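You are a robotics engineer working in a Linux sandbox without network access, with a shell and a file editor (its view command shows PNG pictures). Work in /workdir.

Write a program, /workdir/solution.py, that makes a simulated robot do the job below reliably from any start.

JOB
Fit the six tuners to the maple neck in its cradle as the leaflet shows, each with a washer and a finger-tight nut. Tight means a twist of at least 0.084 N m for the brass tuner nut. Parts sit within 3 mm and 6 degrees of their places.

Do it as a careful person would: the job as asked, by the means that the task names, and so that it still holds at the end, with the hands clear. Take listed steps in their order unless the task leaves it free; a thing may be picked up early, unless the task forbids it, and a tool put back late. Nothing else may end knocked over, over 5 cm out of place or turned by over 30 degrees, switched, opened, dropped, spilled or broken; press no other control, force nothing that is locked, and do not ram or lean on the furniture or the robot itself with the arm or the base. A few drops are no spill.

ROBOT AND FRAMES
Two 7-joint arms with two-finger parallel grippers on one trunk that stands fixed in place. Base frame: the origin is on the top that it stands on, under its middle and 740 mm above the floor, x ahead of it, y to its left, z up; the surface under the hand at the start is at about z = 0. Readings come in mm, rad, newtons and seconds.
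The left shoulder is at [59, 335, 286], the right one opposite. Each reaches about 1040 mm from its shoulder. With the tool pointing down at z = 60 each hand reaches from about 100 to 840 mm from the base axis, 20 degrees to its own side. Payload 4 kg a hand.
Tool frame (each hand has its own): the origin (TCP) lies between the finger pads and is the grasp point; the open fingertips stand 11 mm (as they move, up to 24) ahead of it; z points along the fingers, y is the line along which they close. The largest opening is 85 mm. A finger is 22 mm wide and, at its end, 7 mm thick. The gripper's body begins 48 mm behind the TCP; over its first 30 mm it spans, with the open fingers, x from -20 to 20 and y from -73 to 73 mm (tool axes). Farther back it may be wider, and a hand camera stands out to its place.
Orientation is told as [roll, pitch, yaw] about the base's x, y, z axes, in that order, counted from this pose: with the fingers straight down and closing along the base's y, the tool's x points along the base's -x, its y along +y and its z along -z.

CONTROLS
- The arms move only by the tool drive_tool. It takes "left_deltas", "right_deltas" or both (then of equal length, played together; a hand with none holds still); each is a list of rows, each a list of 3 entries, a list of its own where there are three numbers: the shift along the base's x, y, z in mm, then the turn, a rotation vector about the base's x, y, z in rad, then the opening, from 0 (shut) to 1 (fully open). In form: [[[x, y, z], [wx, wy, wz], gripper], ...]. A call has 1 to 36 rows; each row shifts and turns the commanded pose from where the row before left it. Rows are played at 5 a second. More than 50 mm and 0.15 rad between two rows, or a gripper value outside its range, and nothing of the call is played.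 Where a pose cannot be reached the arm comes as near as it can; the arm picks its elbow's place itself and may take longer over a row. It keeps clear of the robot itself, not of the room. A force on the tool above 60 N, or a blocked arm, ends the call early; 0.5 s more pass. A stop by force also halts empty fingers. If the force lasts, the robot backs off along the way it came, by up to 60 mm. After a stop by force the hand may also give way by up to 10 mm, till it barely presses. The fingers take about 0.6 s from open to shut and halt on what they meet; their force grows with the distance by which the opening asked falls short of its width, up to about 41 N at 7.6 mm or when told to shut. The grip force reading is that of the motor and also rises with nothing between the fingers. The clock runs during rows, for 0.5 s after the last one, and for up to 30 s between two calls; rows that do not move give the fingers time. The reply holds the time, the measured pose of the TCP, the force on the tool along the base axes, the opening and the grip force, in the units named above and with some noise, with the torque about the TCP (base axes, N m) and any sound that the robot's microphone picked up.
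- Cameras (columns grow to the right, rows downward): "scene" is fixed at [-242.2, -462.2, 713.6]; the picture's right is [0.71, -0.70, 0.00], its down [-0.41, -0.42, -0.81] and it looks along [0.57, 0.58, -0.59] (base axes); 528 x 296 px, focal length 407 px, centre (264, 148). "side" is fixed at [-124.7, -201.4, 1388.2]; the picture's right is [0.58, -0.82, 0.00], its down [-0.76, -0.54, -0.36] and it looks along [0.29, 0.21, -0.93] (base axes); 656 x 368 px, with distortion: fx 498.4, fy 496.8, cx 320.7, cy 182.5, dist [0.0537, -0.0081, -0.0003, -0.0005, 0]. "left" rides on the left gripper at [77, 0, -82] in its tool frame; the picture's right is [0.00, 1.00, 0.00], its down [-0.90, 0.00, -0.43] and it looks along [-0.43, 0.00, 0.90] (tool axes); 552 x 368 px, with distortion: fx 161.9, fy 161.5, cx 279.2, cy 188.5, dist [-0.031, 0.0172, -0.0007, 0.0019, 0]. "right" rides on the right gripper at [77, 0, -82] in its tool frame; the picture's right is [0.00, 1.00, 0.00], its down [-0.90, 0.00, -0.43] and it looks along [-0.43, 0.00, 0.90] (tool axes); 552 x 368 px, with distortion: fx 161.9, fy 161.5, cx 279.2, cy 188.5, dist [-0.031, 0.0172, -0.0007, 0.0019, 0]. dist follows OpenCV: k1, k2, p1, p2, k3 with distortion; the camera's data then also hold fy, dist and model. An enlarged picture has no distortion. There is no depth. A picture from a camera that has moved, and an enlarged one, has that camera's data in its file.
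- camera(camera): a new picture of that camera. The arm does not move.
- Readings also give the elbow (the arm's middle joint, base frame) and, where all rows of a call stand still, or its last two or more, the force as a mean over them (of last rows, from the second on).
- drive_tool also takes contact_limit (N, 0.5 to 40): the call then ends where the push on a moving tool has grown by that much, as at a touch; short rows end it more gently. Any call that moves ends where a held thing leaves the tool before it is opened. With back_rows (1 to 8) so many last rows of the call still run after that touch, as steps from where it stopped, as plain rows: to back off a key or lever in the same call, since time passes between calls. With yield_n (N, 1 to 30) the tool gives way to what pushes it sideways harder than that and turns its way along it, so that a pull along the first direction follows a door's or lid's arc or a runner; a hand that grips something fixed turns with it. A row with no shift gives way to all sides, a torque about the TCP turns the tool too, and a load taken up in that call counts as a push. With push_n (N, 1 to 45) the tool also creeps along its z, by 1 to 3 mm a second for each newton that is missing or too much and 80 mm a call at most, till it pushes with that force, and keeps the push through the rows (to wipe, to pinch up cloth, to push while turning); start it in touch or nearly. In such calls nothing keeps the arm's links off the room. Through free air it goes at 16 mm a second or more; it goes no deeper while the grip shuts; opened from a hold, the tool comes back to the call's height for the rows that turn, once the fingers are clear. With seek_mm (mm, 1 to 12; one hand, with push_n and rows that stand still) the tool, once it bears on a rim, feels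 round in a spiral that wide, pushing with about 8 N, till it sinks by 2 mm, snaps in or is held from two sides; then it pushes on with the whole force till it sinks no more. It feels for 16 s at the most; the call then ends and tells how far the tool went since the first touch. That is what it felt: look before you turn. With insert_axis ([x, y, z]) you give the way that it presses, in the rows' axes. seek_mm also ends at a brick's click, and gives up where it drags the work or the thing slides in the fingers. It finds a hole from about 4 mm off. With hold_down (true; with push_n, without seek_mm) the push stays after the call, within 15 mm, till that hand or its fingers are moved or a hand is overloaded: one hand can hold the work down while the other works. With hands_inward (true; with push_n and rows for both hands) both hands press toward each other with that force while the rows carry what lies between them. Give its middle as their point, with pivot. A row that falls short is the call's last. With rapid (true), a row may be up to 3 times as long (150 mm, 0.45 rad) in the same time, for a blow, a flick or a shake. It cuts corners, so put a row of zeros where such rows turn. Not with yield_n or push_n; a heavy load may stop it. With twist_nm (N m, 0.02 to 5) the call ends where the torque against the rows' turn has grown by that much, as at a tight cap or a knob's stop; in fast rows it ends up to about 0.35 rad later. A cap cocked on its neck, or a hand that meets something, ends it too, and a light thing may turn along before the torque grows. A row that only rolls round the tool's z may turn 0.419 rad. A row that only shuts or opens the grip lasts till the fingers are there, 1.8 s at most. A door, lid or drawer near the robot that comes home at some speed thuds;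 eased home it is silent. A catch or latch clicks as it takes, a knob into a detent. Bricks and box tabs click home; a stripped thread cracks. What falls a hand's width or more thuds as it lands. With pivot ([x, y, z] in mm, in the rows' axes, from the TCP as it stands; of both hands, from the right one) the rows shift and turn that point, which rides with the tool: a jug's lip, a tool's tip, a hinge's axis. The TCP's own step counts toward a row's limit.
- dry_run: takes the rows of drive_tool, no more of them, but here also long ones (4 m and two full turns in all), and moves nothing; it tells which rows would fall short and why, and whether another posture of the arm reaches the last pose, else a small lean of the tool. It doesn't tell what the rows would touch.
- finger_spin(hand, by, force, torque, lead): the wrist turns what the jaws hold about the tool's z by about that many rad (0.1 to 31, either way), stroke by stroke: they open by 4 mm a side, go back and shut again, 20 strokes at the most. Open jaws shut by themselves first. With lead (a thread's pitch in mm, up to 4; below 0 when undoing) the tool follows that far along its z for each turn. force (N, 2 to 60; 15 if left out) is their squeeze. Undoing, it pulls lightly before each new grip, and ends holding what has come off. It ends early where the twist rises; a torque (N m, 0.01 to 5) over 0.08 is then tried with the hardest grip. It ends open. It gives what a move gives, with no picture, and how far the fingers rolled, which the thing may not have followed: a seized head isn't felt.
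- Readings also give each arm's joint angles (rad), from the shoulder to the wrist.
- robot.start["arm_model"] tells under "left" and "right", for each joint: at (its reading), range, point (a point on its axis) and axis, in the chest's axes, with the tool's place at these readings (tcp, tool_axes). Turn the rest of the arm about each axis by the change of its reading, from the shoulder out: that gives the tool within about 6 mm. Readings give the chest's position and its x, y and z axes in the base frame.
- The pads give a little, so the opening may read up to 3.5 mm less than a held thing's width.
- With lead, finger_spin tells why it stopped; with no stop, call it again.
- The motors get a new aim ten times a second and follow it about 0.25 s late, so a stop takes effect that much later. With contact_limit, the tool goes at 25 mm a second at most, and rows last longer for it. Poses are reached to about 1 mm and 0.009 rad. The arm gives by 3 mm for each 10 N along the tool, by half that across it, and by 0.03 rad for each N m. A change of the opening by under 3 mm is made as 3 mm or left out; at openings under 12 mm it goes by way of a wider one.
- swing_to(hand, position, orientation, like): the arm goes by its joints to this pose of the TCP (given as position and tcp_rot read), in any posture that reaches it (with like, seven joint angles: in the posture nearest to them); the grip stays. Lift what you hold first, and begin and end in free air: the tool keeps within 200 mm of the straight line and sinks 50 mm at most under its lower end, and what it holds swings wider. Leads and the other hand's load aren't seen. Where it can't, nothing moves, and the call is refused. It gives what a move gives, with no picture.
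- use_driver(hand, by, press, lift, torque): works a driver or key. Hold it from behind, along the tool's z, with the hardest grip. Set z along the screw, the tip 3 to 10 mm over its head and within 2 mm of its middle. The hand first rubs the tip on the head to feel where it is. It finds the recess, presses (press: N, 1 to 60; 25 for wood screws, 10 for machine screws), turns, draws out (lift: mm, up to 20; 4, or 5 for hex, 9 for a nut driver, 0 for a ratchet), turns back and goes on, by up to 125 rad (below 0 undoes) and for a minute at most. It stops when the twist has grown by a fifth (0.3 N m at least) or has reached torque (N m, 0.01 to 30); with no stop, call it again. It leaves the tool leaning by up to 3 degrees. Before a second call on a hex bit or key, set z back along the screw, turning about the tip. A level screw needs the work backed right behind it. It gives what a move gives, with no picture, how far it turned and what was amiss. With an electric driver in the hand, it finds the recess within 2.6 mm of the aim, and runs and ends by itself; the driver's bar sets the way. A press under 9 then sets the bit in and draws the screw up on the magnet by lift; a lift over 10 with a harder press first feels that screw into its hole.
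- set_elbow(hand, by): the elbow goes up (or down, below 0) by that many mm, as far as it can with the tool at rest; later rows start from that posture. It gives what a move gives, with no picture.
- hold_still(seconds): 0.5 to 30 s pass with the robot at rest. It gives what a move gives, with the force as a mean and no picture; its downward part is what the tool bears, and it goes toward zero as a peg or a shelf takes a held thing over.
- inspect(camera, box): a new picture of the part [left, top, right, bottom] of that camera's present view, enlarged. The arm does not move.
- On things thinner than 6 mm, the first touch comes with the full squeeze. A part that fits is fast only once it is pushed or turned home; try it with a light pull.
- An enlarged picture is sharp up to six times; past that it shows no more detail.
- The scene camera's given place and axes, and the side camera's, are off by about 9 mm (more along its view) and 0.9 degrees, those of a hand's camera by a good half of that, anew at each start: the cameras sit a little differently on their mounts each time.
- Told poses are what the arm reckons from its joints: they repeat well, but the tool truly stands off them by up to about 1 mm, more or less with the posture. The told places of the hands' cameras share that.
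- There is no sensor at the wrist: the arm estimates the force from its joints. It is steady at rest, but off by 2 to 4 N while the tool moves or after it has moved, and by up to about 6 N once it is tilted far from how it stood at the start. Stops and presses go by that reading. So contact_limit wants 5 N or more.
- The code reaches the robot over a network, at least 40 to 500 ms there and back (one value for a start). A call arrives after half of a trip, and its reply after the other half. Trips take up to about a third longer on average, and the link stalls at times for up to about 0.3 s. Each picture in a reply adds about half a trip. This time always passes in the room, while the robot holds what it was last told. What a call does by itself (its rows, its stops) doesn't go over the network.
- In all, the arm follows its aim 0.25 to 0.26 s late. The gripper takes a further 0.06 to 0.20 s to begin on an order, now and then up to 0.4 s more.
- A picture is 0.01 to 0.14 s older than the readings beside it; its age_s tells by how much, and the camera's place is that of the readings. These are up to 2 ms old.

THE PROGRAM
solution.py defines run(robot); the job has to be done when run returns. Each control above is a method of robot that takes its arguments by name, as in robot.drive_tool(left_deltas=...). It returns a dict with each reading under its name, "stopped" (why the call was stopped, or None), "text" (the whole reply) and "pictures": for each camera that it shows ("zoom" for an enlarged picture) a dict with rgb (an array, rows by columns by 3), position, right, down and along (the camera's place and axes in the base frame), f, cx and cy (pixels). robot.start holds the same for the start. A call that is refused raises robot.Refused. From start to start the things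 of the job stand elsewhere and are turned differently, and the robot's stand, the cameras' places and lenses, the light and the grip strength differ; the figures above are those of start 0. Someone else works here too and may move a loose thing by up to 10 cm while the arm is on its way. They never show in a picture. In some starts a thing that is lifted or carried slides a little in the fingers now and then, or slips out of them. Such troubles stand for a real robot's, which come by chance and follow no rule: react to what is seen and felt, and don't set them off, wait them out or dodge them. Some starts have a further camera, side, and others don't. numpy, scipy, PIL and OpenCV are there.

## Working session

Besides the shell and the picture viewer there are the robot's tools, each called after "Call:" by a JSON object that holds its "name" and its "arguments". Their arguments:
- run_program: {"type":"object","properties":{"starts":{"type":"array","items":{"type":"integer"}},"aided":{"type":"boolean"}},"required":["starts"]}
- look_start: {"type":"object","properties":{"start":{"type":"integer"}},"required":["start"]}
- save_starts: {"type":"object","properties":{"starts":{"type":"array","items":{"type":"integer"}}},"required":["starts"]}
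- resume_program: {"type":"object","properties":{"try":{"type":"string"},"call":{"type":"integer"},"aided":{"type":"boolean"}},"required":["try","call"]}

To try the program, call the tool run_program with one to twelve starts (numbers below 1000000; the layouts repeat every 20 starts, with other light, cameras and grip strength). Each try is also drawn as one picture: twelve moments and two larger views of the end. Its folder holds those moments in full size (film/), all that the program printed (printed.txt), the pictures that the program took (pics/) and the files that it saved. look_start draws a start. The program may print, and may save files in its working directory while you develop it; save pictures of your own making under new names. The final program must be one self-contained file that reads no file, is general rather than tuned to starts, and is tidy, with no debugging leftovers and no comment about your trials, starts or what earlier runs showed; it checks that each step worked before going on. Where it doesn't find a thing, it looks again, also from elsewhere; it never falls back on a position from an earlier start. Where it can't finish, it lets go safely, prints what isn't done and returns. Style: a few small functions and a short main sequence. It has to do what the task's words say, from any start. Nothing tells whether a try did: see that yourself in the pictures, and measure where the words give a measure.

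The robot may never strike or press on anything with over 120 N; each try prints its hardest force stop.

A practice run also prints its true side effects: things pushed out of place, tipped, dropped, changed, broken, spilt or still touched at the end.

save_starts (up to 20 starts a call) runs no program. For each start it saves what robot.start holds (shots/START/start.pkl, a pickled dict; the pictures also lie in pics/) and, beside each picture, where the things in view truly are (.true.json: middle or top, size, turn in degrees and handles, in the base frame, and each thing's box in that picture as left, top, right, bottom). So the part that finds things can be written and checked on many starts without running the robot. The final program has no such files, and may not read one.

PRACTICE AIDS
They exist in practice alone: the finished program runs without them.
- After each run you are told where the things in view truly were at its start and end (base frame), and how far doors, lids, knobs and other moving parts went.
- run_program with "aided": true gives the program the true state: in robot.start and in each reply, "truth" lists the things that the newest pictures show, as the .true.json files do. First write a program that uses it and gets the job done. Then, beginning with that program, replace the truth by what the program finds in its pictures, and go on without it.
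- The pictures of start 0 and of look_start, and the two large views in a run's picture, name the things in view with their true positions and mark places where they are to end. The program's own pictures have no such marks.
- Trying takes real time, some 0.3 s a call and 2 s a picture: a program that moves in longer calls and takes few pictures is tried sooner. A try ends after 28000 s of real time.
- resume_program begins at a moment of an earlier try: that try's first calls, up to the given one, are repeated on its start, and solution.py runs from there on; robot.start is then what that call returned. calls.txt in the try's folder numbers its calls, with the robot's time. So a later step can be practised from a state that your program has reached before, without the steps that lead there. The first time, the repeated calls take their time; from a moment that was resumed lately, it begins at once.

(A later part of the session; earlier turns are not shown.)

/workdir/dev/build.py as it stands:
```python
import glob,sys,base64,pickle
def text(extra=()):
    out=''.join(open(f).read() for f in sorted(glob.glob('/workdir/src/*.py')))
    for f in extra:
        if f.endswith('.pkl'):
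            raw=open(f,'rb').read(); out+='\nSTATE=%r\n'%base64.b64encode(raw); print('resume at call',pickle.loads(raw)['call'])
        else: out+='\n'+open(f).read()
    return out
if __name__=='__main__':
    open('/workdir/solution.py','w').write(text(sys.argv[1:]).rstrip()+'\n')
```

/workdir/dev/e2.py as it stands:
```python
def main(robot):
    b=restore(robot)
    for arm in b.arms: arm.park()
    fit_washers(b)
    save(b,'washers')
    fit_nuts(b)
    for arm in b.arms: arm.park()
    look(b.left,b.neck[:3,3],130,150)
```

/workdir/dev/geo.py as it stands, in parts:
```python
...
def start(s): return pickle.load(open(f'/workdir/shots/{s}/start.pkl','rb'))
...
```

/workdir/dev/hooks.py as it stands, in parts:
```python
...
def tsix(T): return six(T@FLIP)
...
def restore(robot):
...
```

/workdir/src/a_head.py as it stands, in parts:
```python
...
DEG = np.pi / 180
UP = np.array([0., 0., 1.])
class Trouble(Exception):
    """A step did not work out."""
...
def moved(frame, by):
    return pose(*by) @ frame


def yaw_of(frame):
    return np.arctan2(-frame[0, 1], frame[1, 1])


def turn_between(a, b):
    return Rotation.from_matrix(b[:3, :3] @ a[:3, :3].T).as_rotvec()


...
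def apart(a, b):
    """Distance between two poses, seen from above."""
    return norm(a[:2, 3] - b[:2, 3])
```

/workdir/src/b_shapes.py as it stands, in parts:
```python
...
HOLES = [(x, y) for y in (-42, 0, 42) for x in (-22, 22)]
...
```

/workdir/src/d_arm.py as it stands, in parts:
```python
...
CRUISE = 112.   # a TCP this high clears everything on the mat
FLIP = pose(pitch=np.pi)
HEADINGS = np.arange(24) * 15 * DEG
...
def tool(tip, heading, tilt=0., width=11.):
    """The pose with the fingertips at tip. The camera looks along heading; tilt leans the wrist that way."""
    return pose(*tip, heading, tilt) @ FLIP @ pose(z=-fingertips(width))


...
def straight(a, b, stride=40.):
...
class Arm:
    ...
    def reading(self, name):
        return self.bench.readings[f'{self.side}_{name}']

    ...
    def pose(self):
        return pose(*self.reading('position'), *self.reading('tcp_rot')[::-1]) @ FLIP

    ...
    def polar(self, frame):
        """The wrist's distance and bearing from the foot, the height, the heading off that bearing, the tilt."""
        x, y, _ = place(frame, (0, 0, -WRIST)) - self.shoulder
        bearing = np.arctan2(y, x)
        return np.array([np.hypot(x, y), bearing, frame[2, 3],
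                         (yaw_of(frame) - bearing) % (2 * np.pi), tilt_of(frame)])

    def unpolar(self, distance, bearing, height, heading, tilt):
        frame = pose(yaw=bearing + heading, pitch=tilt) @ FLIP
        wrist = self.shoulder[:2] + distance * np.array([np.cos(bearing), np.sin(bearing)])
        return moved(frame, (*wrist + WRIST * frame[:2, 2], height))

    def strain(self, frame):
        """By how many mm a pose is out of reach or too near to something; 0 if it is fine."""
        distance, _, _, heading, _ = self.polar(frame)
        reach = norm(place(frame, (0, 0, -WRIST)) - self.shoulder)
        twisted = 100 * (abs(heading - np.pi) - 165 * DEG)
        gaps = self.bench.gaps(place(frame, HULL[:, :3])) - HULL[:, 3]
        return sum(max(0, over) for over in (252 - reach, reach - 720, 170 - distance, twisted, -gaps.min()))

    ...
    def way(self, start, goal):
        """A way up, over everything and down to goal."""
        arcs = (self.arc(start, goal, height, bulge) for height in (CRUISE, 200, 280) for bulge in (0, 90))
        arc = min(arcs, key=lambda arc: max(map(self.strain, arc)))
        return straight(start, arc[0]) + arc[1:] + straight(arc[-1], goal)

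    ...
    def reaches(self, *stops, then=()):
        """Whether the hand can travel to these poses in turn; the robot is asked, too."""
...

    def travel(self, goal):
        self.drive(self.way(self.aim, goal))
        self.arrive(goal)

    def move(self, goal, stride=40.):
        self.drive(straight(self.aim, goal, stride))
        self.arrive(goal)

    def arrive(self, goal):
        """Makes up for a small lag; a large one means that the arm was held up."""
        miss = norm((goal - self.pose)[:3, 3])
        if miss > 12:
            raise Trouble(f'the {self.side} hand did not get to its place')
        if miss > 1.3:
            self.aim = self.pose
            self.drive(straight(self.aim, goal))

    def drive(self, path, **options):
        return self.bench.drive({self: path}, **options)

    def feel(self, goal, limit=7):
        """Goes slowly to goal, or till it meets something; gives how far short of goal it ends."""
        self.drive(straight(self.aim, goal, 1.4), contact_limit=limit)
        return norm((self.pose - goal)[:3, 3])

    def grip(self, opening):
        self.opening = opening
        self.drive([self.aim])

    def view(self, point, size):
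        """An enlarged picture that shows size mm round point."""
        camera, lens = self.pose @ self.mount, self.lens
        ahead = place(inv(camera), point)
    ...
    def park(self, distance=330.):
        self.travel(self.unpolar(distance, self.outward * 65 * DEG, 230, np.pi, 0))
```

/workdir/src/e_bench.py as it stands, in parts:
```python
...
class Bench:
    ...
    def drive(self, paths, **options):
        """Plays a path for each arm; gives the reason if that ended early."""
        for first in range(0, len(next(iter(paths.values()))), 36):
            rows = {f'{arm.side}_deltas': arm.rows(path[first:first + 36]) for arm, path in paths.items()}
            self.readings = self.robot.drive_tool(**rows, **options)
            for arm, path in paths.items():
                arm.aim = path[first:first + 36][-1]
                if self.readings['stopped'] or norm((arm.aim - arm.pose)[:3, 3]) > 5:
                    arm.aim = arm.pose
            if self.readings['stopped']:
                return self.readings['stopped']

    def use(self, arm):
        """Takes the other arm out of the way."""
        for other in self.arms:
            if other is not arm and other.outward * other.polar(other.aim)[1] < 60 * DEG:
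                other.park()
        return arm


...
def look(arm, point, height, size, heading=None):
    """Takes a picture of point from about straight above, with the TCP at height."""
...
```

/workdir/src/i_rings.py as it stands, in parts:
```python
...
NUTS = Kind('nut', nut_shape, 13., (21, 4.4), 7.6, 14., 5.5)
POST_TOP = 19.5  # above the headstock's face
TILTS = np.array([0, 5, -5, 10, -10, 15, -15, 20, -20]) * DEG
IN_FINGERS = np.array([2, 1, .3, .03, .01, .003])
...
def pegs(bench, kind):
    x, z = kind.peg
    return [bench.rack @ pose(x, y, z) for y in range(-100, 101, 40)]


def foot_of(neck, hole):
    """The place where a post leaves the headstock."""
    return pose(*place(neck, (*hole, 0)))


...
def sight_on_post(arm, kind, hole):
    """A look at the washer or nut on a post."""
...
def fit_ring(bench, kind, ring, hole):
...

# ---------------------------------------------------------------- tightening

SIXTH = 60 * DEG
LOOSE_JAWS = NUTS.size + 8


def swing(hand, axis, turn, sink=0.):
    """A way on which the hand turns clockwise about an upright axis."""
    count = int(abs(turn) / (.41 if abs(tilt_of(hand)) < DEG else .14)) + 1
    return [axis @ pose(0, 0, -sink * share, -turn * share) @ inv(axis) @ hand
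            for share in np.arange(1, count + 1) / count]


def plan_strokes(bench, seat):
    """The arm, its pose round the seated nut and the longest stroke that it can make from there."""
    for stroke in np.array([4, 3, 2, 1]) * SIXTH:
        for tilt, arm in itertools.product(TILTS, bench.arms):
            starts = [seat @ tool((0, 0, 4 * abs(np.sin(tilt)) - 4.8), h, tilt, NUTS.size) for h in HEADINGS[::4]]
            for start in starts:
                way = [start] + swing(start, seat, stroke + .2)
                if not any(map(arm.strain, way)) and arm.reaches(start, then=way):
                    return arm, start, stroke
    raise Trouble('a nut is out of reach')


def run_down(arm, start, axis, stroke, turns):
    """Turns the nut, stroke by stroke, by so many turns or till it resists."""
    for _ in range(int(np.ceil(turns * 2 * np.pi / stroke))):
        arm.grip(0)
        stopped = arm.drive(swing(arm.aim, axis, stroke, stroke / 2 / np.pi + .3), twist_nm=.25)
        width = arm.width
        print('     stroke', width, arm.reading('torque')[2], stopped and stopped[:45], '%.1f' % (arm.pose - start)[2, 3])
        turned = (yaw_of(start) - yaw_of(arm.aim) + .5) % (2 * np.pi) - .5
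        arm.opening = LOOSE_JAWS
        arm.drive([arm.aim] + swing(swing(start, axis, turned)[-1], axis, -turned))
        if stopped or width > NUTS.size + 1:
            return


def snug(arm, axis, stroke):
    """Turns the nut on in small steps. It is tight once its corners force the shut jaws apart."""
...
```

```bash
cd /workdir && python3 - <<'E'
import pickle,numpy as np
np.set_printoptions(precision=2,suppress=True,linewidth=200)
st=pickle.load(open('shots/2/start.pkl','rb'))
for k,v in st['arm_model']['left'].items(): print(k,np.array(v).tolist())
C=pickle.load(open('runs/020_start2/calls.pkl','rb'))
for i,(n,k,r) in enumerate(C,1):
    if n=='drive_tool': print(i,r['left_position'],r['left_tcp_rot'],r['left_joint angles'],r['left_elbow'])
    if n=='dry_run': print(i,len(k['left_deltas']),r['text'][:200])
E
```

```text
at [-0.44471, 0.42778, 0.26459, 1.44548, -0.11449, 1.28456, -2.42304]
range [[-3.05433, 3.05433], [-2.19911, 2.19911], [-3.05433, 3.05433], [0.03491, 2.53073], [-3.05433, 3.05433], [-2.04204, 2.04204], [-3.05433, 3.05433]]
point [[60.0, 330.0, -128.3], [57.7, 334.9, 0.0], [133.7, 378.2, 191.5], [216.5, 410.8, 382.2], [371.0, 537.5, 322.4], [447.5, 604.3, 292.4], [447.6, 603.9, 125.0]]
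axis [[0.0, 0.0, -1.0], [-0.4302, 0.9027, 0.0], [0.3744, 0.1785, 0.9099], [-0.6301, 0.7689, 0.1085], [0.7217, 0.6315, -0.2834], [-0.6587, 0.7524, -0.0011], [-0.0001, -0.0015, -1.0]]
slides [False, False, False, False, False, False, False]
tcp [447.6, 603.7, -17.1]
tool_axes [[-1.0, -0.0005, 0.0001], [-0.0005, 1.0, -0.0015], [-0.0001, -0.0015, -1.0]]
1 [199.5, 629.0, 230.0] [0.003, -0.002, -2.002] [-1.669, 0.192, -0.614, 1.953, 0.126, 1.035, -0.141] [45.8, 406.0, 700.0]
2 [199.3, 628.9, 229.9] [0.004, -0.002, -2.0] [-1.669, 0.192, -0.614, 1.953, 0.126, 1.035, -0.141] [45.8, 406.0, 700.0]
3 [199.4, 628.9, 229.9] [0.004, -0.002, -2.0] [-1.669, 0.192, -0.614, 1.953, 0.126, 1.035, -0.141] [45.8, 406.0, 700.0]
4 [199.4, 628.9, 229.8] [0.004, -0.002, -2.0] [-1.669, 0.194, -0.614, 1.953, 0.124, 1.035, -0.141] [46.1, 405.9, 699.0]
5 [199.3, 628.9, 229.9] [0.004, -0.002, -2.0] [-1.669, 0.192, -0.614, 1.953, 0.126, 1.035, -0.141] [46.0, 406.1, 699.9]
6 [227.8, 272.1, 198.9] [0.002, 0.0, -2.094] [-1.264, -0.536, -0.984, 2.377, -0.49, 1.129, -0.473] [-14.1, 122.9, 644.9]
8 17 every row is in reach
9 [239.7, 240.3, 61.5] [-0.002, -0.18, 3.082] [-2.159, -0.576, -2.208, 2.44, -0.766, 0.688, 0.653] [177.1, 127.2, 636.0]
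10 [241.8, 239.7, 62.9] [-0.003, -0.171, 3.089] [-2.15, -0.569, -2.201, 2.44, -0.766, 0.686, 0.642] [173.9, 128.0, 636.9]
12 [241.5, 240.1, 53.2] [-0.005, -0.169, 3.093] [-2.18, -0.597, -2.236, 2.452, -0.822, 0.656, 0.689] [184.9, 124.1, 630.9]
13 [241.5, 240.6, 40.8] [-0.005, -0.169, 3.093] [-2.22, -0.632, -2.283, 2.463, -0.894, 0.623, 0.757] [200.0, 119.1, 623.1]
14 [241.6, 240.5, 40.9] [-0.005, -0.169, 3.084] [-2.22, -0.63, -2.283, 2.463, -0.892, 0.621, 0.763] [200.1, 119.9, 623.0]
15 [160.2, 492.7, 112.9] [0.0, -0.166, -2.655] [-3.063, -0.801, -1.487, 2.416, -0.766, 1.052, 1.628] [365.0, 295.1, 574.2]
```

```bash
cd /workdir && cat > dev/e5.py <<'E'
def main(robot):
    b=restore(robot); arm=b.left
    def show(t): print(t,b.readings['t'],arm.reading('position'),arm.reading('joint angles'),arm.reading('elbow'))
    def elbow():
        b.readings=robot.set_elbow(hand='left',by=200); show('   elbow')
    def canon():
        d,bearing,z,h,t=arm.polar(arm.aim)
        like=[-bearing,.3,0,2.1,0,.8,(np.pi-h)*-1]
        p=arm.aim
        try: b.readings=robot.swing_to(hand='left',position=list(p[:3,3]),orientation=list(Rotation.from_matrix((p@FLIP)[:3,:3]).as_euler('xyz')),like=like); show('   swing')
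        except robot.Refused: pass
    for a in b.arms: a.park()
    show('park'); elbow()
    A=tool((240,240,60),np.pi,-10*DEG); B=tool((134,504,90),210*DEG,-10*DEG)
    for i in range(2):
        for g in (A,B):
            try: arm.travel(g)
            except Trouble: pass
            show('go'); elbow()
    arm.move(moved(arm.aim,UP*140)); canon()
    arm.park(); show('park'); canon()
    arm.travel(moved(A,UP*140)); show('A'); canon()
E
python3 dev/build.py dev/hooks.py runs/013_start2/state_neck.pkl dev/e5.py
```

```text
resume at call 158
```

Call:
{"name": "resume_program", "arguments": {"try": "013_start2", "call": 158, "aided": true}}

```text
start 2: the program ran to its end; ended at 343 s after 19 calls; force stops 0; side effects: none; picture: runs/021_start2/film.png
truly, at the start (base frame, mm): fretted maple neck middle [371.0, 273.0, 15.0], turned -91.0 degrees; bass side tuner middle [125.0, 690.0, 22.0], turned -101.0 degrees; tuner washer middle [249.0, 440.0, 21.0], turned -93.0 degrees; bass side tuner middle [282.0, 821.0, 22.0], turned -79.0 degrees; tuner washer middle [247.0, 400.0, 21.0], turned -93.0 degrees; bass side tuner middle [272.0, 513.0, 22.0], turned 125.0 degrees; tuner washer middle [245.0, 360.0, 21.0], turned -93.0 degrees; treble side tuner middle [-38.0, 663.0, 22.0], turned -58.0 degrees; tuner washer middle [242.0, 320.0, 21.0], turned -93.0 degrees; treble side tuner middle [242.0, 673.0, 22.0], turned 22.0 degrees; tuner washer middle [240.0, 280.0, 21.0], turned -93.0 degrees; treble side tuner middle [167.0, 822.0, 22.0], turned 161.0 degrees; tuner washer middle [238.0, 240.0, 21.0], turned -93.0 degrees; brass tuner nut middle [291.0, 438.0, 23.0], turned -93.0 degrees; brass tuner nut middle [289.0,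 398.0, 23.0], turned -93.0 degrees; brass tuner nut middle [287.0, 358.0, 23.0], turned -93.0 degrees
truly, at the end (base frame, mm): fretted maple neck middle [157.0, 318.0, 40.0], turned -90.0 degrees; bass side tuner middle [196.0, 585.0, 36.0], turned -89.0 degrees; bass side tuner middle [196.0, 501.0, 36.0], turned -90.0 degrees; tuner washer middle [247.0, 400.0, 21.0], turned -93.0 degrees; bass side tuner middle [196.0, 543.0, 36.0], turned -90.0 degrees; tuner washer middle [245.0, 360.0, 21.0], turned -93.0 degrees; treble side tuner middle [117.0, 543.0, 36.0], turned -91.0 degrees; tuner washer middle [242.0, 320.0, 21.0], turned -93.0 degrees; treble side tuner middle [117.0, 585.0, 36.0], turned -91.0 degrees; tuner washer middle [240.0, 280.0, 21.0], turned -93.0 degrees; treble side tuner middle [117.0, 501.0, 36.0], turned -90.0 degrees; tuner washer middle [238.0, 240.0, 21.0], turned -93.0 degrees; brass tuner nut middle [291.0, 438.0, 23.0], turned -93.0 degrees; brass tuner nut middle [284.0, 318.0, 23.0], turned -93.0 degrees; brass tuner nut middle [282.0, 278.0, 23.0], turned -93.0 degrees; brass tuner nut middle [280.0, 238.0, 23.0], turned -93.0 degrees
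pproached as far as the arm can: row 1']
   elbow 308.8 [199.4, 628.8, 229.9] [-1.669, 0.192, -0.614, 1.953, 0.124, 1.035, -0.141] [46.0, 406.1, 699.9]
go 313.3 [243.2, 240.1, 83.1] [-0.284, 0.497, -0.841, 2.41, 0.497, 0.607, -0.965] [246.9, 391.9, 657.9]
#7 set_elbow {'hand': 'left', 'by': 200} t 314.9 ('l', [244.3, 240.5, 83.4], [0.0, -0.178, -3.14], 'F', [-0.9, -0.5, 0.1], 'T', [0.09, -0.17, -0.13], 'w', 84.9, 0.1) ['left hand out of reach, approached as far as the arm can: row 1']
   elbow 314.9 [244.3, 240.5, 83.4] [-0.089, 0.414, -0.56, 2.416, 0.265, 0.55, -0.691] [224.0, 351.0, 673.0]
go 317.6 [137.2, 506.6, 113.4] [-1.192, 0.227, -0.192, 2.435, 0.206, 0.648, 0.305] [88.8, 418.9, 695.9]
#9 set_elbow {'hand': 'left', 'by': 200} t 318.6 ('l', [137.2, 506.5, 113.4], [-0.002, -0.173, -2.62], 'F', [-0.2, -1.4, 0.7], 'T', [0.28, -0.1, 0.01], 'w', 84.9, 0.1) ['left hand out of reach, approached as far as the arm can: row 1']
   elbow 318.6 [137.2, 506.5, 113.4] [-1.19, 0.227, -0.19, 2.435, 0.208, 0.648, 0.304] [90.0, 419.0, 696.1]
go 321.5 [244.0, 239.5, 82.5] [-0.066, 0.41, -0.538, 2.416, 0.25, 0.545, -0.677] [224.1, 346.8, 673.0]
#11 set_elbow {'hand': 'left', 'by': 200} t 322.8 ('l', [244.0, 239.8, 82.7], [0.0, -0.176, -3.142], 'F', [-0.6, -2.4, 1.4], 'T', [0.38, -0.05, -0.19], 'w', 84.9, 0.1) ['left hand out of reach, approached as far as the arm can: row 1']
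   elbow 322.8 [244.0, 239.8, 82.7] [0.066, 0.377, -0.363, 2.423, 0.119, 0.529, -0.525] [213.0, 326.0, 677.8]
go 325.7 [137.2, 506.7, 112.9] [-0.967, 0.22, 0.075, 2.438, 0.115, 0.639, 0.419] [108.1, 409.2, 696.0]
#13 set_elbow {'hand': 'left', 'by': 200} t 326.7 ('l', [137.5, 506.7, 112.9], [0.0, -0.176, -2.616], 'F', [0.7, -1.2, 1.7], 'T', [0.27, -0.06, -0.15], 'w', 84.9, 0.0) ['left hand out of reach, approached as far as the arm can: row 1']
   elbow 326.7 [137.5, 506.7, 112.9] [-0.965, 0.22, 0.075, 2.438, 0.117, 0.639, 0.415] [108.1, 409.2, 696.0]
   swing 331.0 [137.5, 506.4, 253.8] [-0.215, -0.157, 0.714, 2.168, 0.178, 1.26, 0.321] [-2.2, 324.0, 701.9]
park 333.2 [199.8, 629.7, 230.2] [-0.382, 0.178, 0.881, 1.99, -0.155, 1.042, 0.199] [131.0, 367.2, 699.1]
   swing 336.3 [199.8, 630.0, 230.0] [-1.091, 0.15, 0.056, 1.963, -0.012, 1.035, 0.017] [85.0, 388.9, 702.1]
A 340.6 [244.0, 240.0, 223.7] [-0.29, 0.003, -0.639, 2.169, -0.063, 1.131, -0.319] [55.9, 336.1, 706.9]
   swing 342.8 [244.1, 240.3, 223.7] [-0.29, 0.003, -0.637, 2.169, -0.065, 1.131, -0.318] [55.9, 336.1, 706.9]
real 14 calls 19
```

```bash
cd /workdir && python3 - <<'E'
import pickle,numpy as np,glob
np.set_printoptions(precision=1,suppress=True,linewidth=250)
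for f in sorted(glob.glob('runs/01[0-4]*/calls.pkl')):
    C=pickle.load(open(f,'rb'))
    for h in('left','right'):
        q=np.array([r[h+'_joint angles'] for n,k,r in C if n=='drive_tool' and len(k.get(h+'_deltas',[]))>9])
        if len(q): print(f[5:16],h[0],'q3',' '.join('%.1f'%x for x in q[:,2])[:200],'| max q1 %.1f q5 %.1f'%(abs(q[:,0]).max(),abs(q[:,4]).max()))
E
```

```text
010_start0/ l q3 0.1 -1.1 -1.1 -0.8 -0.6 0.4 -0.1 0.3 0.1 0.4 0.1 0.3 0.0 -0.7 -0.3 0.8 1.4 1.3 1.4 1.3 1.3 0.6 0.5 0.5 0.7 0.4 0.4 -1.1 -0.1 0.0 | max q1 1.6 q5 2.9
010_start0/ r q3 0.3 -0.1 -0.5 -0.3 -0.5 -0.5 -0.5 -0.0 0.2 -0.2 -0.2 | max q1 1.1 q5 0.5
010_start17 l q3 0.4 -0.8 -0.9 -0.6 -0.4 0.6 0.1 0.5 0.4 0.7 0.5 0.1 -0.0 0.0 0.6 0.5 -0.1 -0.1 0.7 0.6 0.8 0.8 0.7 0.9 0.4 0.3 | max q1 1.2 q5 0.8
010_start17 r q3 0.8 0.4 0.3 0.3 | max q1 1.5 q5 0.3
011_start0/ l q3 0.1 -1.1 -1.1 -0.8 -0.6 0.4 -0.1 0.3 0.0 0.4 0.1 0.3 -0.7 -0.0 | max q1 1.6 q5 0.5
011_start0/ r q3 0.3 -0.1 -0.5 -0.4 -0.5 -0.5 | max q1 1.1 q5 0.5
011_start17 l q3 0.4 -0.8 -0.9 -0.6 -0.4 0.6 0.1 0.5 0.4 0.7 0.5 0.3 -0.0 -0.0 0.6 0.5 -0.1 -0.1 0.6 0.5 0.8 0.8 0.7 0.8 0.3 0.4 0.2 | max q1 1.3 q5 0.7
011_start17 r q3 0.8 0.4 0.3 0.3 0.3 | max q1 1.5 q5 0.3
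012_start0/ l q3 0.1 -1.1 -1.1 -0.8 -0.6 0.4 -0.1 0.3 0.1 0.4 0.1 0.3 -0.7 -0.1 -0.1 -0.1 0.0 0.3 0.5 | max q1 1.6 q5 0.5
012_start0/ r q3 0.3 | max q1 0.9 q5 0.0
012_start17 l q3 0.4 -0.8 -0.9 -0.6 -0.4 0.6 0.1 0.5 0.4 0.7 0.5 0.3 0.1 -1.0 -1.1 -1.5 | max q1 1.8 q5 1.4
012_start17 r q3 0.8 | max q1 0.2 q5 0.0
013_start17 l q3 0.4 -0.8 -0.9 -0.6 -0.4 0.6 0.1 0.5 0.4 0.7 0.5 0.3 0.0 0.5 0.6 -0.2 | max q1 1.6 q5 0.6
013_start17 r q3 0.8 | max q1 0.2 q5 0.0
013_start2/ l q3 0.1 -1.0 -1.1 -0.7 -0.6 0.4 -0.1 0.3 0.1 0.4 0.1 0.3 0.0 0.4 0.3 -0.3 -0.5 -0.4 0.4 0.6 0.1 0.1 0.8 -0.1 -0.1 -0.1 0.2 -0.3 -0.3 -0.4 -0.3 | max q1 1.5 q5 0.6
013_start2/ r q3 1.0 0.2 -0.0 -0.0 -0.0 | max q1 1.3 q5 0.2
013_start3/ l q3 0.4 -0.8 -1.0 -0.6 -0.4 0.6 0.1 0.4 0.2 0.5 -0.1 -0.7 -1.4 -1.3 -1.5 -1.1 -0.5 -1.2 -1.8 -1.7 -1.8 -1.1 -0.9 -1.8 -1.2 -0.8 -0.5 -1.3 -1.7 -0.6 -0.2 -0.0 | max q1 2.0 q5 1.4
013_start3/ r q3 -0.7 -1.0 -1.0 -0.6 -0.6 -0.9 -1.2 -1.0 -0.6 -0.5 -0.3 | max q1 1.9 q5 0.6
014_start3/ l q3 0.5 -0.2 -0.3 0.2 0.1 -0.3 -0.4 -0.3 -0.3 0.2 0.1 | max q1 0.9 q5 0.4
014_start3/ r q3 -0.0 -0.9 -0.0 | max q1 1.2 q5 0.3
```

```bash
cd /workdir && python3 - <<'E'
s=open('src/d_arm.py').read()
a=s.index('    def travel(self'); b=s.index('    def move(self')
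s=s[:a]+'''    def travel(self, goal):
        above = moved(goal, UP * max(0, CRUISE - goal[2, 3]))
        self.drive(self.way(self.aim, above))
        if self.wound_up() or self.miss(above) > 6:
            self.unwind()
            self.drive(self.way(self.aim, above))
        if self.miss(above) > 12:
            raise Trouble(f'the {self.side} hand did not get to its place')
        if goal[2, 3] < CRUISE:
            self.move(goal)

    def wound_up(self):
        """Whether one of the joints that roll is getting near its end."""
        return (np.abs(self.reading('joint angles')[:5:2]) > (2.5, 2, 2)).any()

    def unwind(self):
        """Takes up a plain posture, well out to the side where there is room for it."""
        bearing = self.outward * 80 * DEG
        spot = self.unpolar(480, bearing, 230, np.pi, 0)
        print('UNWIND', self.reading('joint angles'))
        self.drive(self.way(self.aim, spot))
        self.bench.readings = self.bench.robot.swing_to(
            hand=self.side, position=list(spot[:3, 3]), orientation=[0, 0, yaw_of(spot)],
            like=[-bearing, .46, 0, 1.5, 0, 1.2, 0])
        self.aim = spot
        print('   ', self.reading('joint angles'), self.miss(spot))

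    def miss(self, goal):
        """How far the hand is off a pose; 0.01 rad count as 1 mm."""
        return max(norm((goal - self.pose)[:3, 3]), 100 * norm(turn_between(self.pose, goal)))

'''+s[b:]
a=s.index('    def move(self'); b=s.index('    def drive(self')
s=s[:a]+'''    def move(self, goal, stride=40.):
        """Goes straight to goal. A small lag is made up for; a large one means that the arm was held up."""
        self.drive(straight(self.aim, goal, stride))
        if self.miss(goal) > 12:
            raise Trouble(f'the {self.side} hand did not get to its place')
        if norm((goal - self.pose)[:3, 3]) > 1.3:
            self.aim = self.pose
            self.drive(straight(self.aim, goal))

'''+s[b:]
open('src/d_arm.py','w').write(s)
s=open('src/e_bench.py').read()
s=s.replace("norm((arm.aim - arm.pose)[:3, 3]) > 5:","arm.miss(arm.aim) > 5:")
open('src/e_bench.py','w').write(s)
E
python3 dev/build.py dev/hooks.py runs/013_start2/state_neck.pkl dev/e2.py
```

```text
resume at call 158
```

```bash
cd /workdir && sed -i 's/if norm((goal - self.pose)\[:3, 3\]) > 1.3:/if self.miss(goal) > 1.4:/' src/d_arm.py && python3 dev/build.py dev/hooks.py runs/013_start2/state_neck.pkl dev/e2.py
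```

```text
resume at call 158
```

Call:
{"name": "resume_program", "arguments": {"try": "013_start2", "call": 158, "aided": true}}

```text
start 2: the program ran to its end; ended at 1096 s after 461 calls; force stops 0; side effects: none; picture: runs/022_start2/film.png
truly, at the start (base frame, mm): fretted maple neck middle [371.0, 273.0, 15.0], turned -91.0 degrees; bass side tuner middle [125.0, 690.0, 22.0], turned -101.0 degrees; tuner washer middle [249.0, 440.0, 21.0], turned -93.0 degrees; bass side tuner middle [282.0, 821.0, 22.0], turned -79.0 degrees; tuner washer middle [247.0, 400.0, 21.0], turned -93.0 degrees; bass side tuner middle [272.0, 513.0, 22.0], turned 125.0 degrees; tuner washer middle [245.0, 360.0, 21.0], turned -93.0 degrees; treble side tuner middle [-38.0, 663.0, 22.0], turned -58.0 degrees; tuner washer middle [242.0, 320.0, 21.0], turned -93.0 degrees; treble side tuner middle [242.0, 673.0, 22.0], turned 22.0 degrees; tuner washer middle [240.0, 280.0, 21.0], turned -93.0 degrees; treble side tuner middle [167.0, 822.0, 22.0], turned 161.0 degrees; tuner washer middle [238.0, 240.0, 21.0], turned -93.0 degrees; brass tuner nut middle [291.0, 438.0, 23.0], turned -93.0 degrees; brass tuner nut middle [289.0, 398.0, 23.0], turned -93.0 degrees; brass tuner nut middle [287.0, 358.0, 23.0], turned -93.0 degrees
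truly, at the end (base frame, mm): fretted maple neck middle [157.0, 318.0, 40.0], turned -90.0 degrees; bass side tuner middle [196.0, 585.0, 36.0], turned -90.0 degrees; bass side tuner middle [196.0, 501.0, 36.0], turned -90.0 degrees; tuner washer middle [135.0, 589.0, 40.0], turned -89.0 degrees; bass side tuner middle [196.0, 543.0, 36.0], turned -90.0 degrees; tuner washer middle [179.0, 547.0, 40.0], turned -91.0 degrees; treble side tuner middle [118.0, 544.0, 36.0], turned -90.0 degrees; tuner washer middle [134.0, 547.0, 40.0], turned -82.0 degrees; treble side tuner middle [118.0, 585.0, 36.0], turned -90.0 degrees; tuner washer middle [178.0, 505.0, 40.0], turned -85.0 degrees; treble side tuner middle [117.0, 501.0, 36.0], turned -90.0 degrees; tuner washer middle [135.0, 505.0, 40.0], turned -53.0 degrees; brass tuner nut middle [291.0, 437.0, 23.0], turned -93.0 degrees; brass tuner nut middle [284.0, 318.0, 23.0], turned -93.0 degrees; brass tuner nut middle [178.0, 505.0, 44.0], turned -101.0 degrees; brass tuner nut middle [134.0, 505.0, 44.0], turned -103.0 degrees
stroke 12.9 -0.04 stopped in row 10 (left hand): the torque gre 0.8
   neck 0.51 [0.73 0.77 0.23]
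   nut on post 0.73 [-0.46 -0.05  2.93 28.92]
  tighten left [178.3  508.91  67.07 -91.08 -10.     0.  ] 59.99999999999999
   neck 0.56 [ 0.65  0.49 -0.08]
   nut on post 0.64 [-0.51 -0.03  2.82 30.83]
     stroke 13.1 -0.28 None -0.4
     stroke 12.9 -0.19 None -0.7
     stroke 12.9 -0.16 None -0.9
     stroke 12.9 -0.3 None -1.4
     stroke 12.9 -0.26 None -1.5
#394 drive_tool {'left_deltas': 8, 'twist_nm': 0.25} t 991.7 ('l', [182.1, 506.9, 64.9], [0.0, -0.169, -2.561], 'F', [0.1, 0.3, 2.7], 'T', [0.0, -0.22, -0.08], 'w', 12.9, 34.0) ['stopped in row 8 (left hand): the torque grew by the amount asked']
     stroke 12.9 -0.08 stopped in row 8 (left hand): the torque grew -2.1
   neck 0.59 [ 0.61  0.52 -0.17]
   nut on post 0.61 [-0.06  0.09  2.35 33.36]
  tighten left [178.21 508.76  67.07 -86.64 -10.    -0.  ] 59.99999999999999
   neck 0.59 [ 0.58  0.8  -0.04]
   nut on post 0.65 [-0.1   0.07  2.3  34.52]
     stroke 12.9 -0.19 None -0.3
     stroke 12.9 -0.15 None -0.9
     stroke 12.9 -0.25 None -0.9
     stroke 12.9 -0.06 None -1.2
     stroke 12.9 -0.22 None -1.0
     stroke 12.9 -0.26 None -1.9
     stroke 12.9 -0.21 None -2.0
#426 drive_tool {'left_deltas': 8, 'twist_nm': 0.25} t 1050.4 ('l', [178.9, 509.2, 65.2], [-0.001, -0.178, -1.709], 'F', [-0.3, -1.6, 1.6], 'T', [0.3, -0.05, -0.03], 'w', 12.9, 33.6) ['stopped in row 3 (left hand): the torque grew by the amount asked']
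     stroke 12.9 -0.03 stopped in row 3 (left hand): the torque grew -1.8
   neck 0.58 [ 0.39  1.11 -0.2 ]
   nut on post 0.61 [-0.18  0.36  1.16 23.54]
  tighten left [171.62 510.4   66.66 -36.46 -20.     0.  ] 119.99999999999999
   neck 0.44 [ 0.42  0.27 -0.13]
   nut on post 0.70 [-0.3   0.23  0.95 21.66]
     snug 12.9 -0.24
     snug 12.9 -0.08
     snug 12.9 -0.1
     snug 12.9 -0.14
     snug 12.9 -0.22
     snug 13.1 -0.15
   neck 0.44 [0.81 0.58 0.11]
   nut on post 0.67 [-0.   -0.01  0.61 22.85]
  tighten left [172.21 509.54  66.66 -37.15 -20.     0.  ] 119.99999999999999
   neck 0.42 [0.44 0.86 0.19]
   nut on post 0.71 [-0.12 -0.18  0.2  22.36]
     snug 13.1 -0.01
     snug 13.6 -0.02
     snug 6.0 -0.12
     snug 6.0 -0.26
     snug 6.0 0.04
     snug 6.0 0.05
   neck 0.47 [1.22 0.63 0.22]
   nut on post 0.67 [-0.06 -0.19  0.55 -9.82]
Traceback (most recent call last): | run | main | fit_nuts | tighten | <run_path>.Trouble: a nut does not get tight
real 859 calls 461
```

```bash
cd /workdir && grep -v '^#' runs/022_start2/printed.txt | sed 's/  */ /g; s/stopped in row/R/; s/(left hand).*gre[w]*//' | awk '/stroke|snug/{printf "%s;", $0; next} {print}' | sed 's/ stroke//g; s/None //g' | cut -c1-330 | head -120
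```

```text
washer (-22, -42) left [180. -10.] [134.09 504.07 45.29 30. ]
UNWIND [-1.981, -0.442, -2.014, 2.377, -0.545, 0.834, 0.442]
 [-1.388, 0.471, 0.017, 1.496, -0.009, 1.178, 0.016] 0.4655333654332648
 pick 0.78 [-0.95 0.41 0. 0.67]
 width 16.1 [-0.15 -0.25 0.72]
 in hand 0.81 [-0.18 0.27 -0.01]
 neck 0.58 [ 0.43 -0.4 -0. ]
 short 1.1
 neck 0.48 [ 0.59 -0.15 0.11]
 washer on post 0.53 [ 0.25 -0.39 -0.26 -0.23]
washer (22, -42) left [180. -15.] [178.09 504.09 45.34 0. ]
 pick 0.76 [-0.75 0.17 0. 0.18]
 width 16.1 [-0.12 -0.22 0.06]
 in hand 0.72 [-1.13 0.21 0.01]
 neck 0.61 [ 0.17 -0.53 0.17]
 short 1.5
 neck 0.61 [ 0.01 0.09 -0.37]
 washer on post 0.57 [-0.07 -0.25 0.2 0.39]
washer (-22, 0) left [180. -15.] [134.07 546.07 45.27 0. ]
 pick 0.76 [-0.84 0.27 0. 1.19]
 width 16.1 [ 0.56 -0.31 0.09]
 in hand 0.78 [-0.68 0.13 0.04]
 neck 0.66 [ 0.47 0.09 -0.21]
 short 2.1
 neck 0.59 [ 0.76 0.2 -0.08]
 washer on post 0.56 [ 0. -0.01 0. -2.87]
washer (22, 0) left [180. -15.] [178.07 546.09 45.33 0. ]
 pick 0.73 [-1.23 0.05 0. 1.74]
 width 16.1 [ 0.44 -0.11 -1.02]
 in hand 0.70 [-0.27 0.04 0.04]
 neck 0.65 [ 0.27 0.04 -0.48]
 short 1.4
 neck 0.66 [ 0.87 0.15 -0.07]
 washer on post 0.59 [-0.19 0.03 0.09 0.58]
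washer (-22, 42) left [180. -10.] [134.06 588.07 45.26 0. ]
 pick 0.72 [-0.7 -0.39 0. -0.16]
 width 16.1 [ 0.21 -0.43 -0.97]
 in hand 0.79 [-0.46 0.34 0.02]
 neck 0.66 [ 0.46 -0.06 -0.25]
 short 1.9
 neck 0.68 [ 0.89 -0.33 -0.12]
 washer on post 0.60 [-0.25 0.25 0.32 -1.84]
washer (22, 42) left [-120. -5.] [178.06 588.09 45.32 0. ]
 pick 0.79 [-0.49 -0.86 0. 0.23]
 width 15.2 [-0.4 0.46 -0.51]
 in hand 0.74 [ 0. -0.86 0.07]
 neck 0.63 [ 0.67 0.11 -0.4 ]
 short 1.0
 neck 0.44 [ 0.66 0.02 -0.17]
 washer on post 0.59 [-0.04 -0.33 0.12 -1.07]
saved washers call 261
nut (-22, -42) left [180. -10.] [134.09 504.07 53.89 30. ]
 pick 0.72 [-1.32 0.43 0. 0.19]
 width 12.9 [ 0.27 0.47 -0.22]
 in hand 0.77 [-0.42 -0.53 0.13]
 neck 0.64 [ 0.76 0.14 -0.09]
 short 0.8
 neck 0.44 [ 1.24 0.15 -0.17]
 nut on post 0.74 [ 0.29 0.48 7.94 30.13]
 tighten left [135.35 511.06 66.9 -89.87 -15. 0. ] 59.99999999999999
 neck 0.60 [ 0.84 0.09 -0.53]
 nut on post 0.65 [ 0.19 0.25 7.75 30.34]
 12.9 -0.13 -0.1; 12.9 -0.03 -0.1; 12.9 -0.12 -0.5; 12.9 -0.27 -0.9; 12.9 -0.2 R 6  -1.0; neck 0.62 [ 0.61 0.23 -0.18]
 nut on post 0.65 [-0.15 0.28 7.1 -8.63]
 tighten left [132.15 510.44 66.9 -68.63 -15. 0. ] 59.99999999999999
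 neck 0.56 [ 0.83 0.13 -0.16]
 nut on post 0.78 [-0.24 0.23 7.21 -8.36]
 12.9 -0.07 -0.4; 12.9 -0.26 -0.9; 12.9 -0.03 R 8  -1.1; neck 0.52 [0.43 0.02 0.03]
 nut on post 0.74 [-0.37 0.21 6.83 56.95]
 tighten left [131.18 509.92 66.9 -63.05 -15. 0. ] 59.99999999999999
 neck 0.50 [ 0.44 0.25 -0.31]
 nut on post 0.74 [-0.15 -0.25 6.33 58.04]
 12.9 -0.16 -0.3; 12.9 -0.25 -0.6; 12.9 -0.22 -0.8; 12.9 -0.07 -1.1; 12.9 0.0 -1.2; 12.9 -0.08 -1.2; 12.9 -0.14 -1.1; 12.9 -0.17 -1.3; 12.9 -0.2 R 8  -1.1; neck 0.53 [ 0.39 -0.12 -0.85]
 nut on post 0.70 [-0.04 0.37 4.4 10.9 ]
 tighten left [128.94 510.6 66.6 -49.1 -20. 0. ] 119.99999999999999
 neck 0.47 [ 1.05 -0.27 -1.15]
 nut on post 0.74 [-0.18 0.4 4.63 10.34]
 12.9 0.0 R 6  0.3; neck 0.43 [ 0.73 -0.04 -0.51]
 nut on post 0.69 [-0.31 0.28 4.48 28.08]
 tighten left [134.66 510.55 66.9 -91.92 -15. 0. ] 59.99999999999999
 neck 0.60 [ 0.17 0.05 -0.9 ]
 nut on post 0.61 [-0.18 -0.12 3.9 27.75]
 12.9 -0.17 -0.4; 12.9 -0.26 -0.7; 12.9 -0.07 R 5  -0.6; neck 0.56 [0.95 0.21 0.01]
 nut on post 0.66 [-0.43 0.35 4.15 -6.97]
 tighten left [131.98 510.46 66.9 -66.97 -15. 0. ] 59.99999999999999
 neck 0.46 [ 0.58 0.04 -0.46]
 nut on post 0.75 [-0.43 0.21 4.07 52.94]
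 12.9 0.02 -0.5; 12.9 -0.16 -0.3; 12.9 -0.12 -1.1; 12.9 -0.09 -1.0; 12.9 0.04 R 7  -0.8; neck 0.46 [ 0.64 0.67 -0.01]
 nut on post 0.70 [-0.26 0. 2.73 11.26]
 tighten left [128.89 511. 66.6 -48.74 -20. -0. ] 119.99999999999999
 neck 0.41 [ 0.86 0.33 -0.28]
 nut on post 0.74 [-0.38 0.31 3.09 11.56]
 12.9 -0.08 -0.5; 12.9 -0.14 -0.2; 12.9 -0.21 0.2; 12.9 -0.07 0.8; 12.9 -0.22 1.5; 6.0 -0.18 4.7; 13.6 0.07 R 3  -0.2; neck 0.42 [ 0.91 0.31 -0.73]
 nut on post 0.75 [-0.52 0.2 0.62 -0.86]
 tighten left [131.34 510.06 66.9 -60.86 -15. 0. ] 59.99999999999999
 neck 0.47 [ 0.99 0.07 -0.57]
 nut on post 0.73 [-0.39 0.01 0.37 58.88]
 snug 14.0 -0.09; neck 0.62 [ 0.5 0.46 -0.15]
 nut on post 0.60 [-0.18 0.02 0.22 47.14]
nut (22, -42) left [180. -5.] [178.09 504.09 53.94 30. ]
 pick 0.73 [-1.15 0.17 0. 0.43]
 width 12.9 [0.68 0.14 0.14]
 in hand 0.81 [-0.22 -0. 0.14]
 neck 0.76 [ 0.44 0.53 -0.46]
 short 0.7
 neck 0.47 [ 0.4 0.72 -0.6 ]
 nut on post 0.76 [ 0.27 0.31 8.21 29.98]
 tighten left [178.84 509.32 67.07 -90.02 -10. 0. ] 59.99999999999999
 neck 0.53 [ 0.54 0.33 -0.27]
 nut on post 0.60 [ 0.26 0.32 7.63 28.6 ]
 12.9 -0.09 R 5  -0.3; neck 0.54 [0.7 0.51 0.26]
 nut on post 0.63 [ 0.13 0.4 7.38 -0.05]
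 tighten left [176.73 508.56 67.07 -60.05 -10. 0. ] 119.99999999999999
 neck 0.37 [0.26 0.65 0.11]
 nut on post 0.78 [ 0.35 0.14 7.64 -0.34]
 12.9 -0.02 -0.1; 12.9 -0.14 R 8  0.2; neck 0.44 [0.27 0.75 0.3 ]
 nut on post 0.79 [-0.11 0.22 7.21 7.06]
 tighten left [174.39 509.96 66.95 -52.94 -15. -0. ] 119.99999999999999
 neck 0.44 [ 0.47 0.78 -0.31]
 nut on post 0.77 [0.01 0.07 7.11 7.03]
```

```bash
cd /workdir && python3 - <<'E'
s=open('src/i_rings.py').read()
s=s[:s.index('# ---------------------------------------------------------------- tightening')]+'''# ---------------------------------------------------------------- tightening

SIXTH = 60 * DEG
PITCH = 1.


class Spanner:
    """A hand that works a nut. It swings clockwise about the post, from its start through its stroke."""

    def __init__(self, arm, seat, heading, tilt, stroke):
        self.arm, self.seat, self.stroke, self.angle = arm, seat, stroke, 0.
        self.start = tool((0, 0, -4.8), heading, tilt, NUTS.size)

    def at(self, angle, sink=0.):
        return self.seat @ pose(z=-sink, yaw=-angle) @ self.start

    def way(self, a, b, sink=0.):
        shares = np.linspace(0, 1, int(abs(b - a) / .4) + 2)[1:]
        return [self.at(a + share * (b - a), share * sink) for share in shares]

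    def fits(self):
        way = self.way(0, self.stroke)
        return not any(map(self.arm.strain, way)) and self.arm.reaches(self.at(0), then=way)

    def rise(self):
        self.arm.opening = NUTS.size + 8
        self.arm.bench.use(self.arm).travel(self.at(self.angle, -25))

    def straddle(self, nut):
        """Goes down with the open jaws square to the nut's flats."""
        self.angle = (yaw_of(self.start) - yaw_of(nut)) % SIXTH
        self.arm.move(self.at(self.angle, -18))
        if self.arm.feel(self.at(self.angle)) > 2.5:
            raise Trouble('the jaws do not go down round a nut')

    def turn(self, by, opening):
        """Turns the nut on, as far as the stroke allows; gives the jaws' width."""
        end = min(self.angle + by, self.stroke)
        way = self.way(self.angle, end, .3 + PITCH * (end - self.angle) / (2 * np.pi))
        self.arm.opening, self.angle = opening, end
        if self.arm.drive([self.arm.aim] + way, rapid=True, twist_nm=.9):
            raise Trouble('the hand is held up at a nut')
        print('     stroke', self.arm.width, self.arm.reading('finger_force'), self.arm.reading('torque')[2], '%.1f' % (self.arm.pose - self.at(end))[2, 3])
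        return self.arm.width

    def back(self):
        """Opens and swings back by whole sixths, to the next pair of flats."""
        begin = (self.angle + 1e-6) % SIXTH
        self.arm.opening = NUTS.size + 8
        self.arm.drive([self.arm.aim] + self.way(self.angle, begin), rapid=True)
        self.arm.settle(self.at(begin))
        self.angle = begin

    def run_down(self, turns):
        """Spins the nut with a light grip, by so many turns or till the jaws slip on it."""
        for _ in range(int(turns * 2 * np.pi / self.stroke) + 1):
            width = self.turn(self.stroke, NUTS.size - 3)
            self.back()
            if abs(width - NUTS.size) > .9:
                return

    def snug(self):
        """Turns on with the full grip. The nut is tight once its corners force the jaws apart."""
        narrowest = np.inf
        for _ in range(8):
            if self.angle > self.stroke - .01:
                self.back()
                narrowest = np.inf
            if narrowest == np.inf:
                self.arm.grip(0)
                narrowest = self.arm.width
            width = self.turn(20 * DEG, 0)
            if narrowest > NUTS.size - 1.5 and width > narrowest + .9:
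                return True
            narrowest = min(narrowest, width)
        return False


def spanner_for(bench, seat):
    """The most upright hand that can work a nut, with its longest stroke."""
    for tilt, sixths, arm, heading in itertools.product(TILTS, (4, 3, 2, 1), bench.arms, HEADINGS):
        spanner = Spanner(arm, seat, heading, tilt, sixths * SIXTH)
        if not arm.strain(spanner.at(0)) and spanner.fits():
            return spanner
    raise Trouble('a nut is out of reach')


def tighten(bench, hole):
    spanner = spanner_for(bench, foot_of(bench.neck, hole) @ pose(z=NUTS.seat))
    print('  tighten', spanner.arm.side, tsix(spanner.start)[3:5], round(spanner.stroke / DEG))
    tight = False
    for _ in range(8):
        spanner.rise()
        nut, gap = sight_on_post(spanner.arm, NUTS, hole)
        if tight and gap < 1.5:
            return
        spanner.seat = pose(*nut.pose[:2, 3], spanner.seat[2, 3])
        spanner.straddle(nut.pose)
        if gap > 1.2:
            spanner.run_down(gap / PITCH)
        else:
            tight = spanner.snug()
            spanner.arm.grip(NUTS.size + 8)
    raise Trouble('a nut does not get tight')


def fit_nuts(bench):
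    for ring, hole in zip(pegs(bench, NUTS), HOLES):
        fit_ring(bench, NUTS, ring, hole)
        tighten(bench, hole)
        print('t', bench.readings['t'], round(time.time() - T0))
'''
s=s.replace("TILTS = np.array([0, 5, -5, 10, -10, 15, -15, 20, -20]) * DEG","TILTS = np.array([0, 4, -4, 8, -8, 12, -12, 16, -16, 21, -21]) * DEG")
open('src/i_rings.py','w').write(s)

s=open('src/d_arm.py').read()
a=s.index('    def travel(self'); b=s.index('    def wound_up(self')
s=s[:a]+'''    def travel(self, goal):
        """Goes up, over everything and down to goal; straight there if that is nearly overhead."""
        if self.miss(moved(goal, UP * (self.aim - goal)[2, 3])) > 6:
            above = moved(goal, UP * max(0, CRUISE - goal[2, 3]))
            self.drive(self.way(self.aim, above))
            if self.wound_up() or self.miss(above) > 6:
                self.unwind()
                self.drive(self.way(self.aim, above))
            if self.miss(above) > 12:
                raise Trouble(f'the {self.side} hand did not get to its place')
        if self.miss(goal) > 1.4:
            self.move(goal)

'''+s[b:]
a=s.index('    def move(self'); b=s.index('    def drive(self')
s=s[:a]+'''    def move(self, goal, stride=40.):
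        self.drive(straight(self.aim, goal, stride))
        self.settle(goal)

    def settle(self, goal):
        """Makes up for a small lag; a large one means that the arm was held up."""
        if self.miss(goal) > 12:
            raise Trouble(f'the {self.side} hand did not get to its place')
        if self.miss(goal) > 1.4:
            self.aim = self.pose
            self.drive(straight(self.aim, goal))

'''+s[b:]
open('src/d_arm.py','w').write(s)
s=open('dev/hooks.py').read()
s=s.replace("LOG=[]","LOG=[]; T0=time.time()")
open('dev/hooks.py','w').write(s)
E
cat > dev/e3.py <<'E'
def main(robot):
    b=restore(robot)
    fit_nuts(b)
    for arm in b.arms: arm.park()
    look(b.left,b.neck[:3,3],130,150)
E
cat > dev/short.sh <<'E'
grep -v '^#.*grew' runs/$1/printed.txt | sed 's/  */ /g' | awk '/^ stroke/{printf "%s;", $0; next} /^ /{printf "%s |", $0; next} {print ""; printf "%s", $0}' | sed 's/ stroke//g' | cut -c1-${2:-900}
E
python3 dev/build.py dev/hooks.py runs/022_start2/state_washers.pkl dev/e3.py
```

```text
resume at call 261
```

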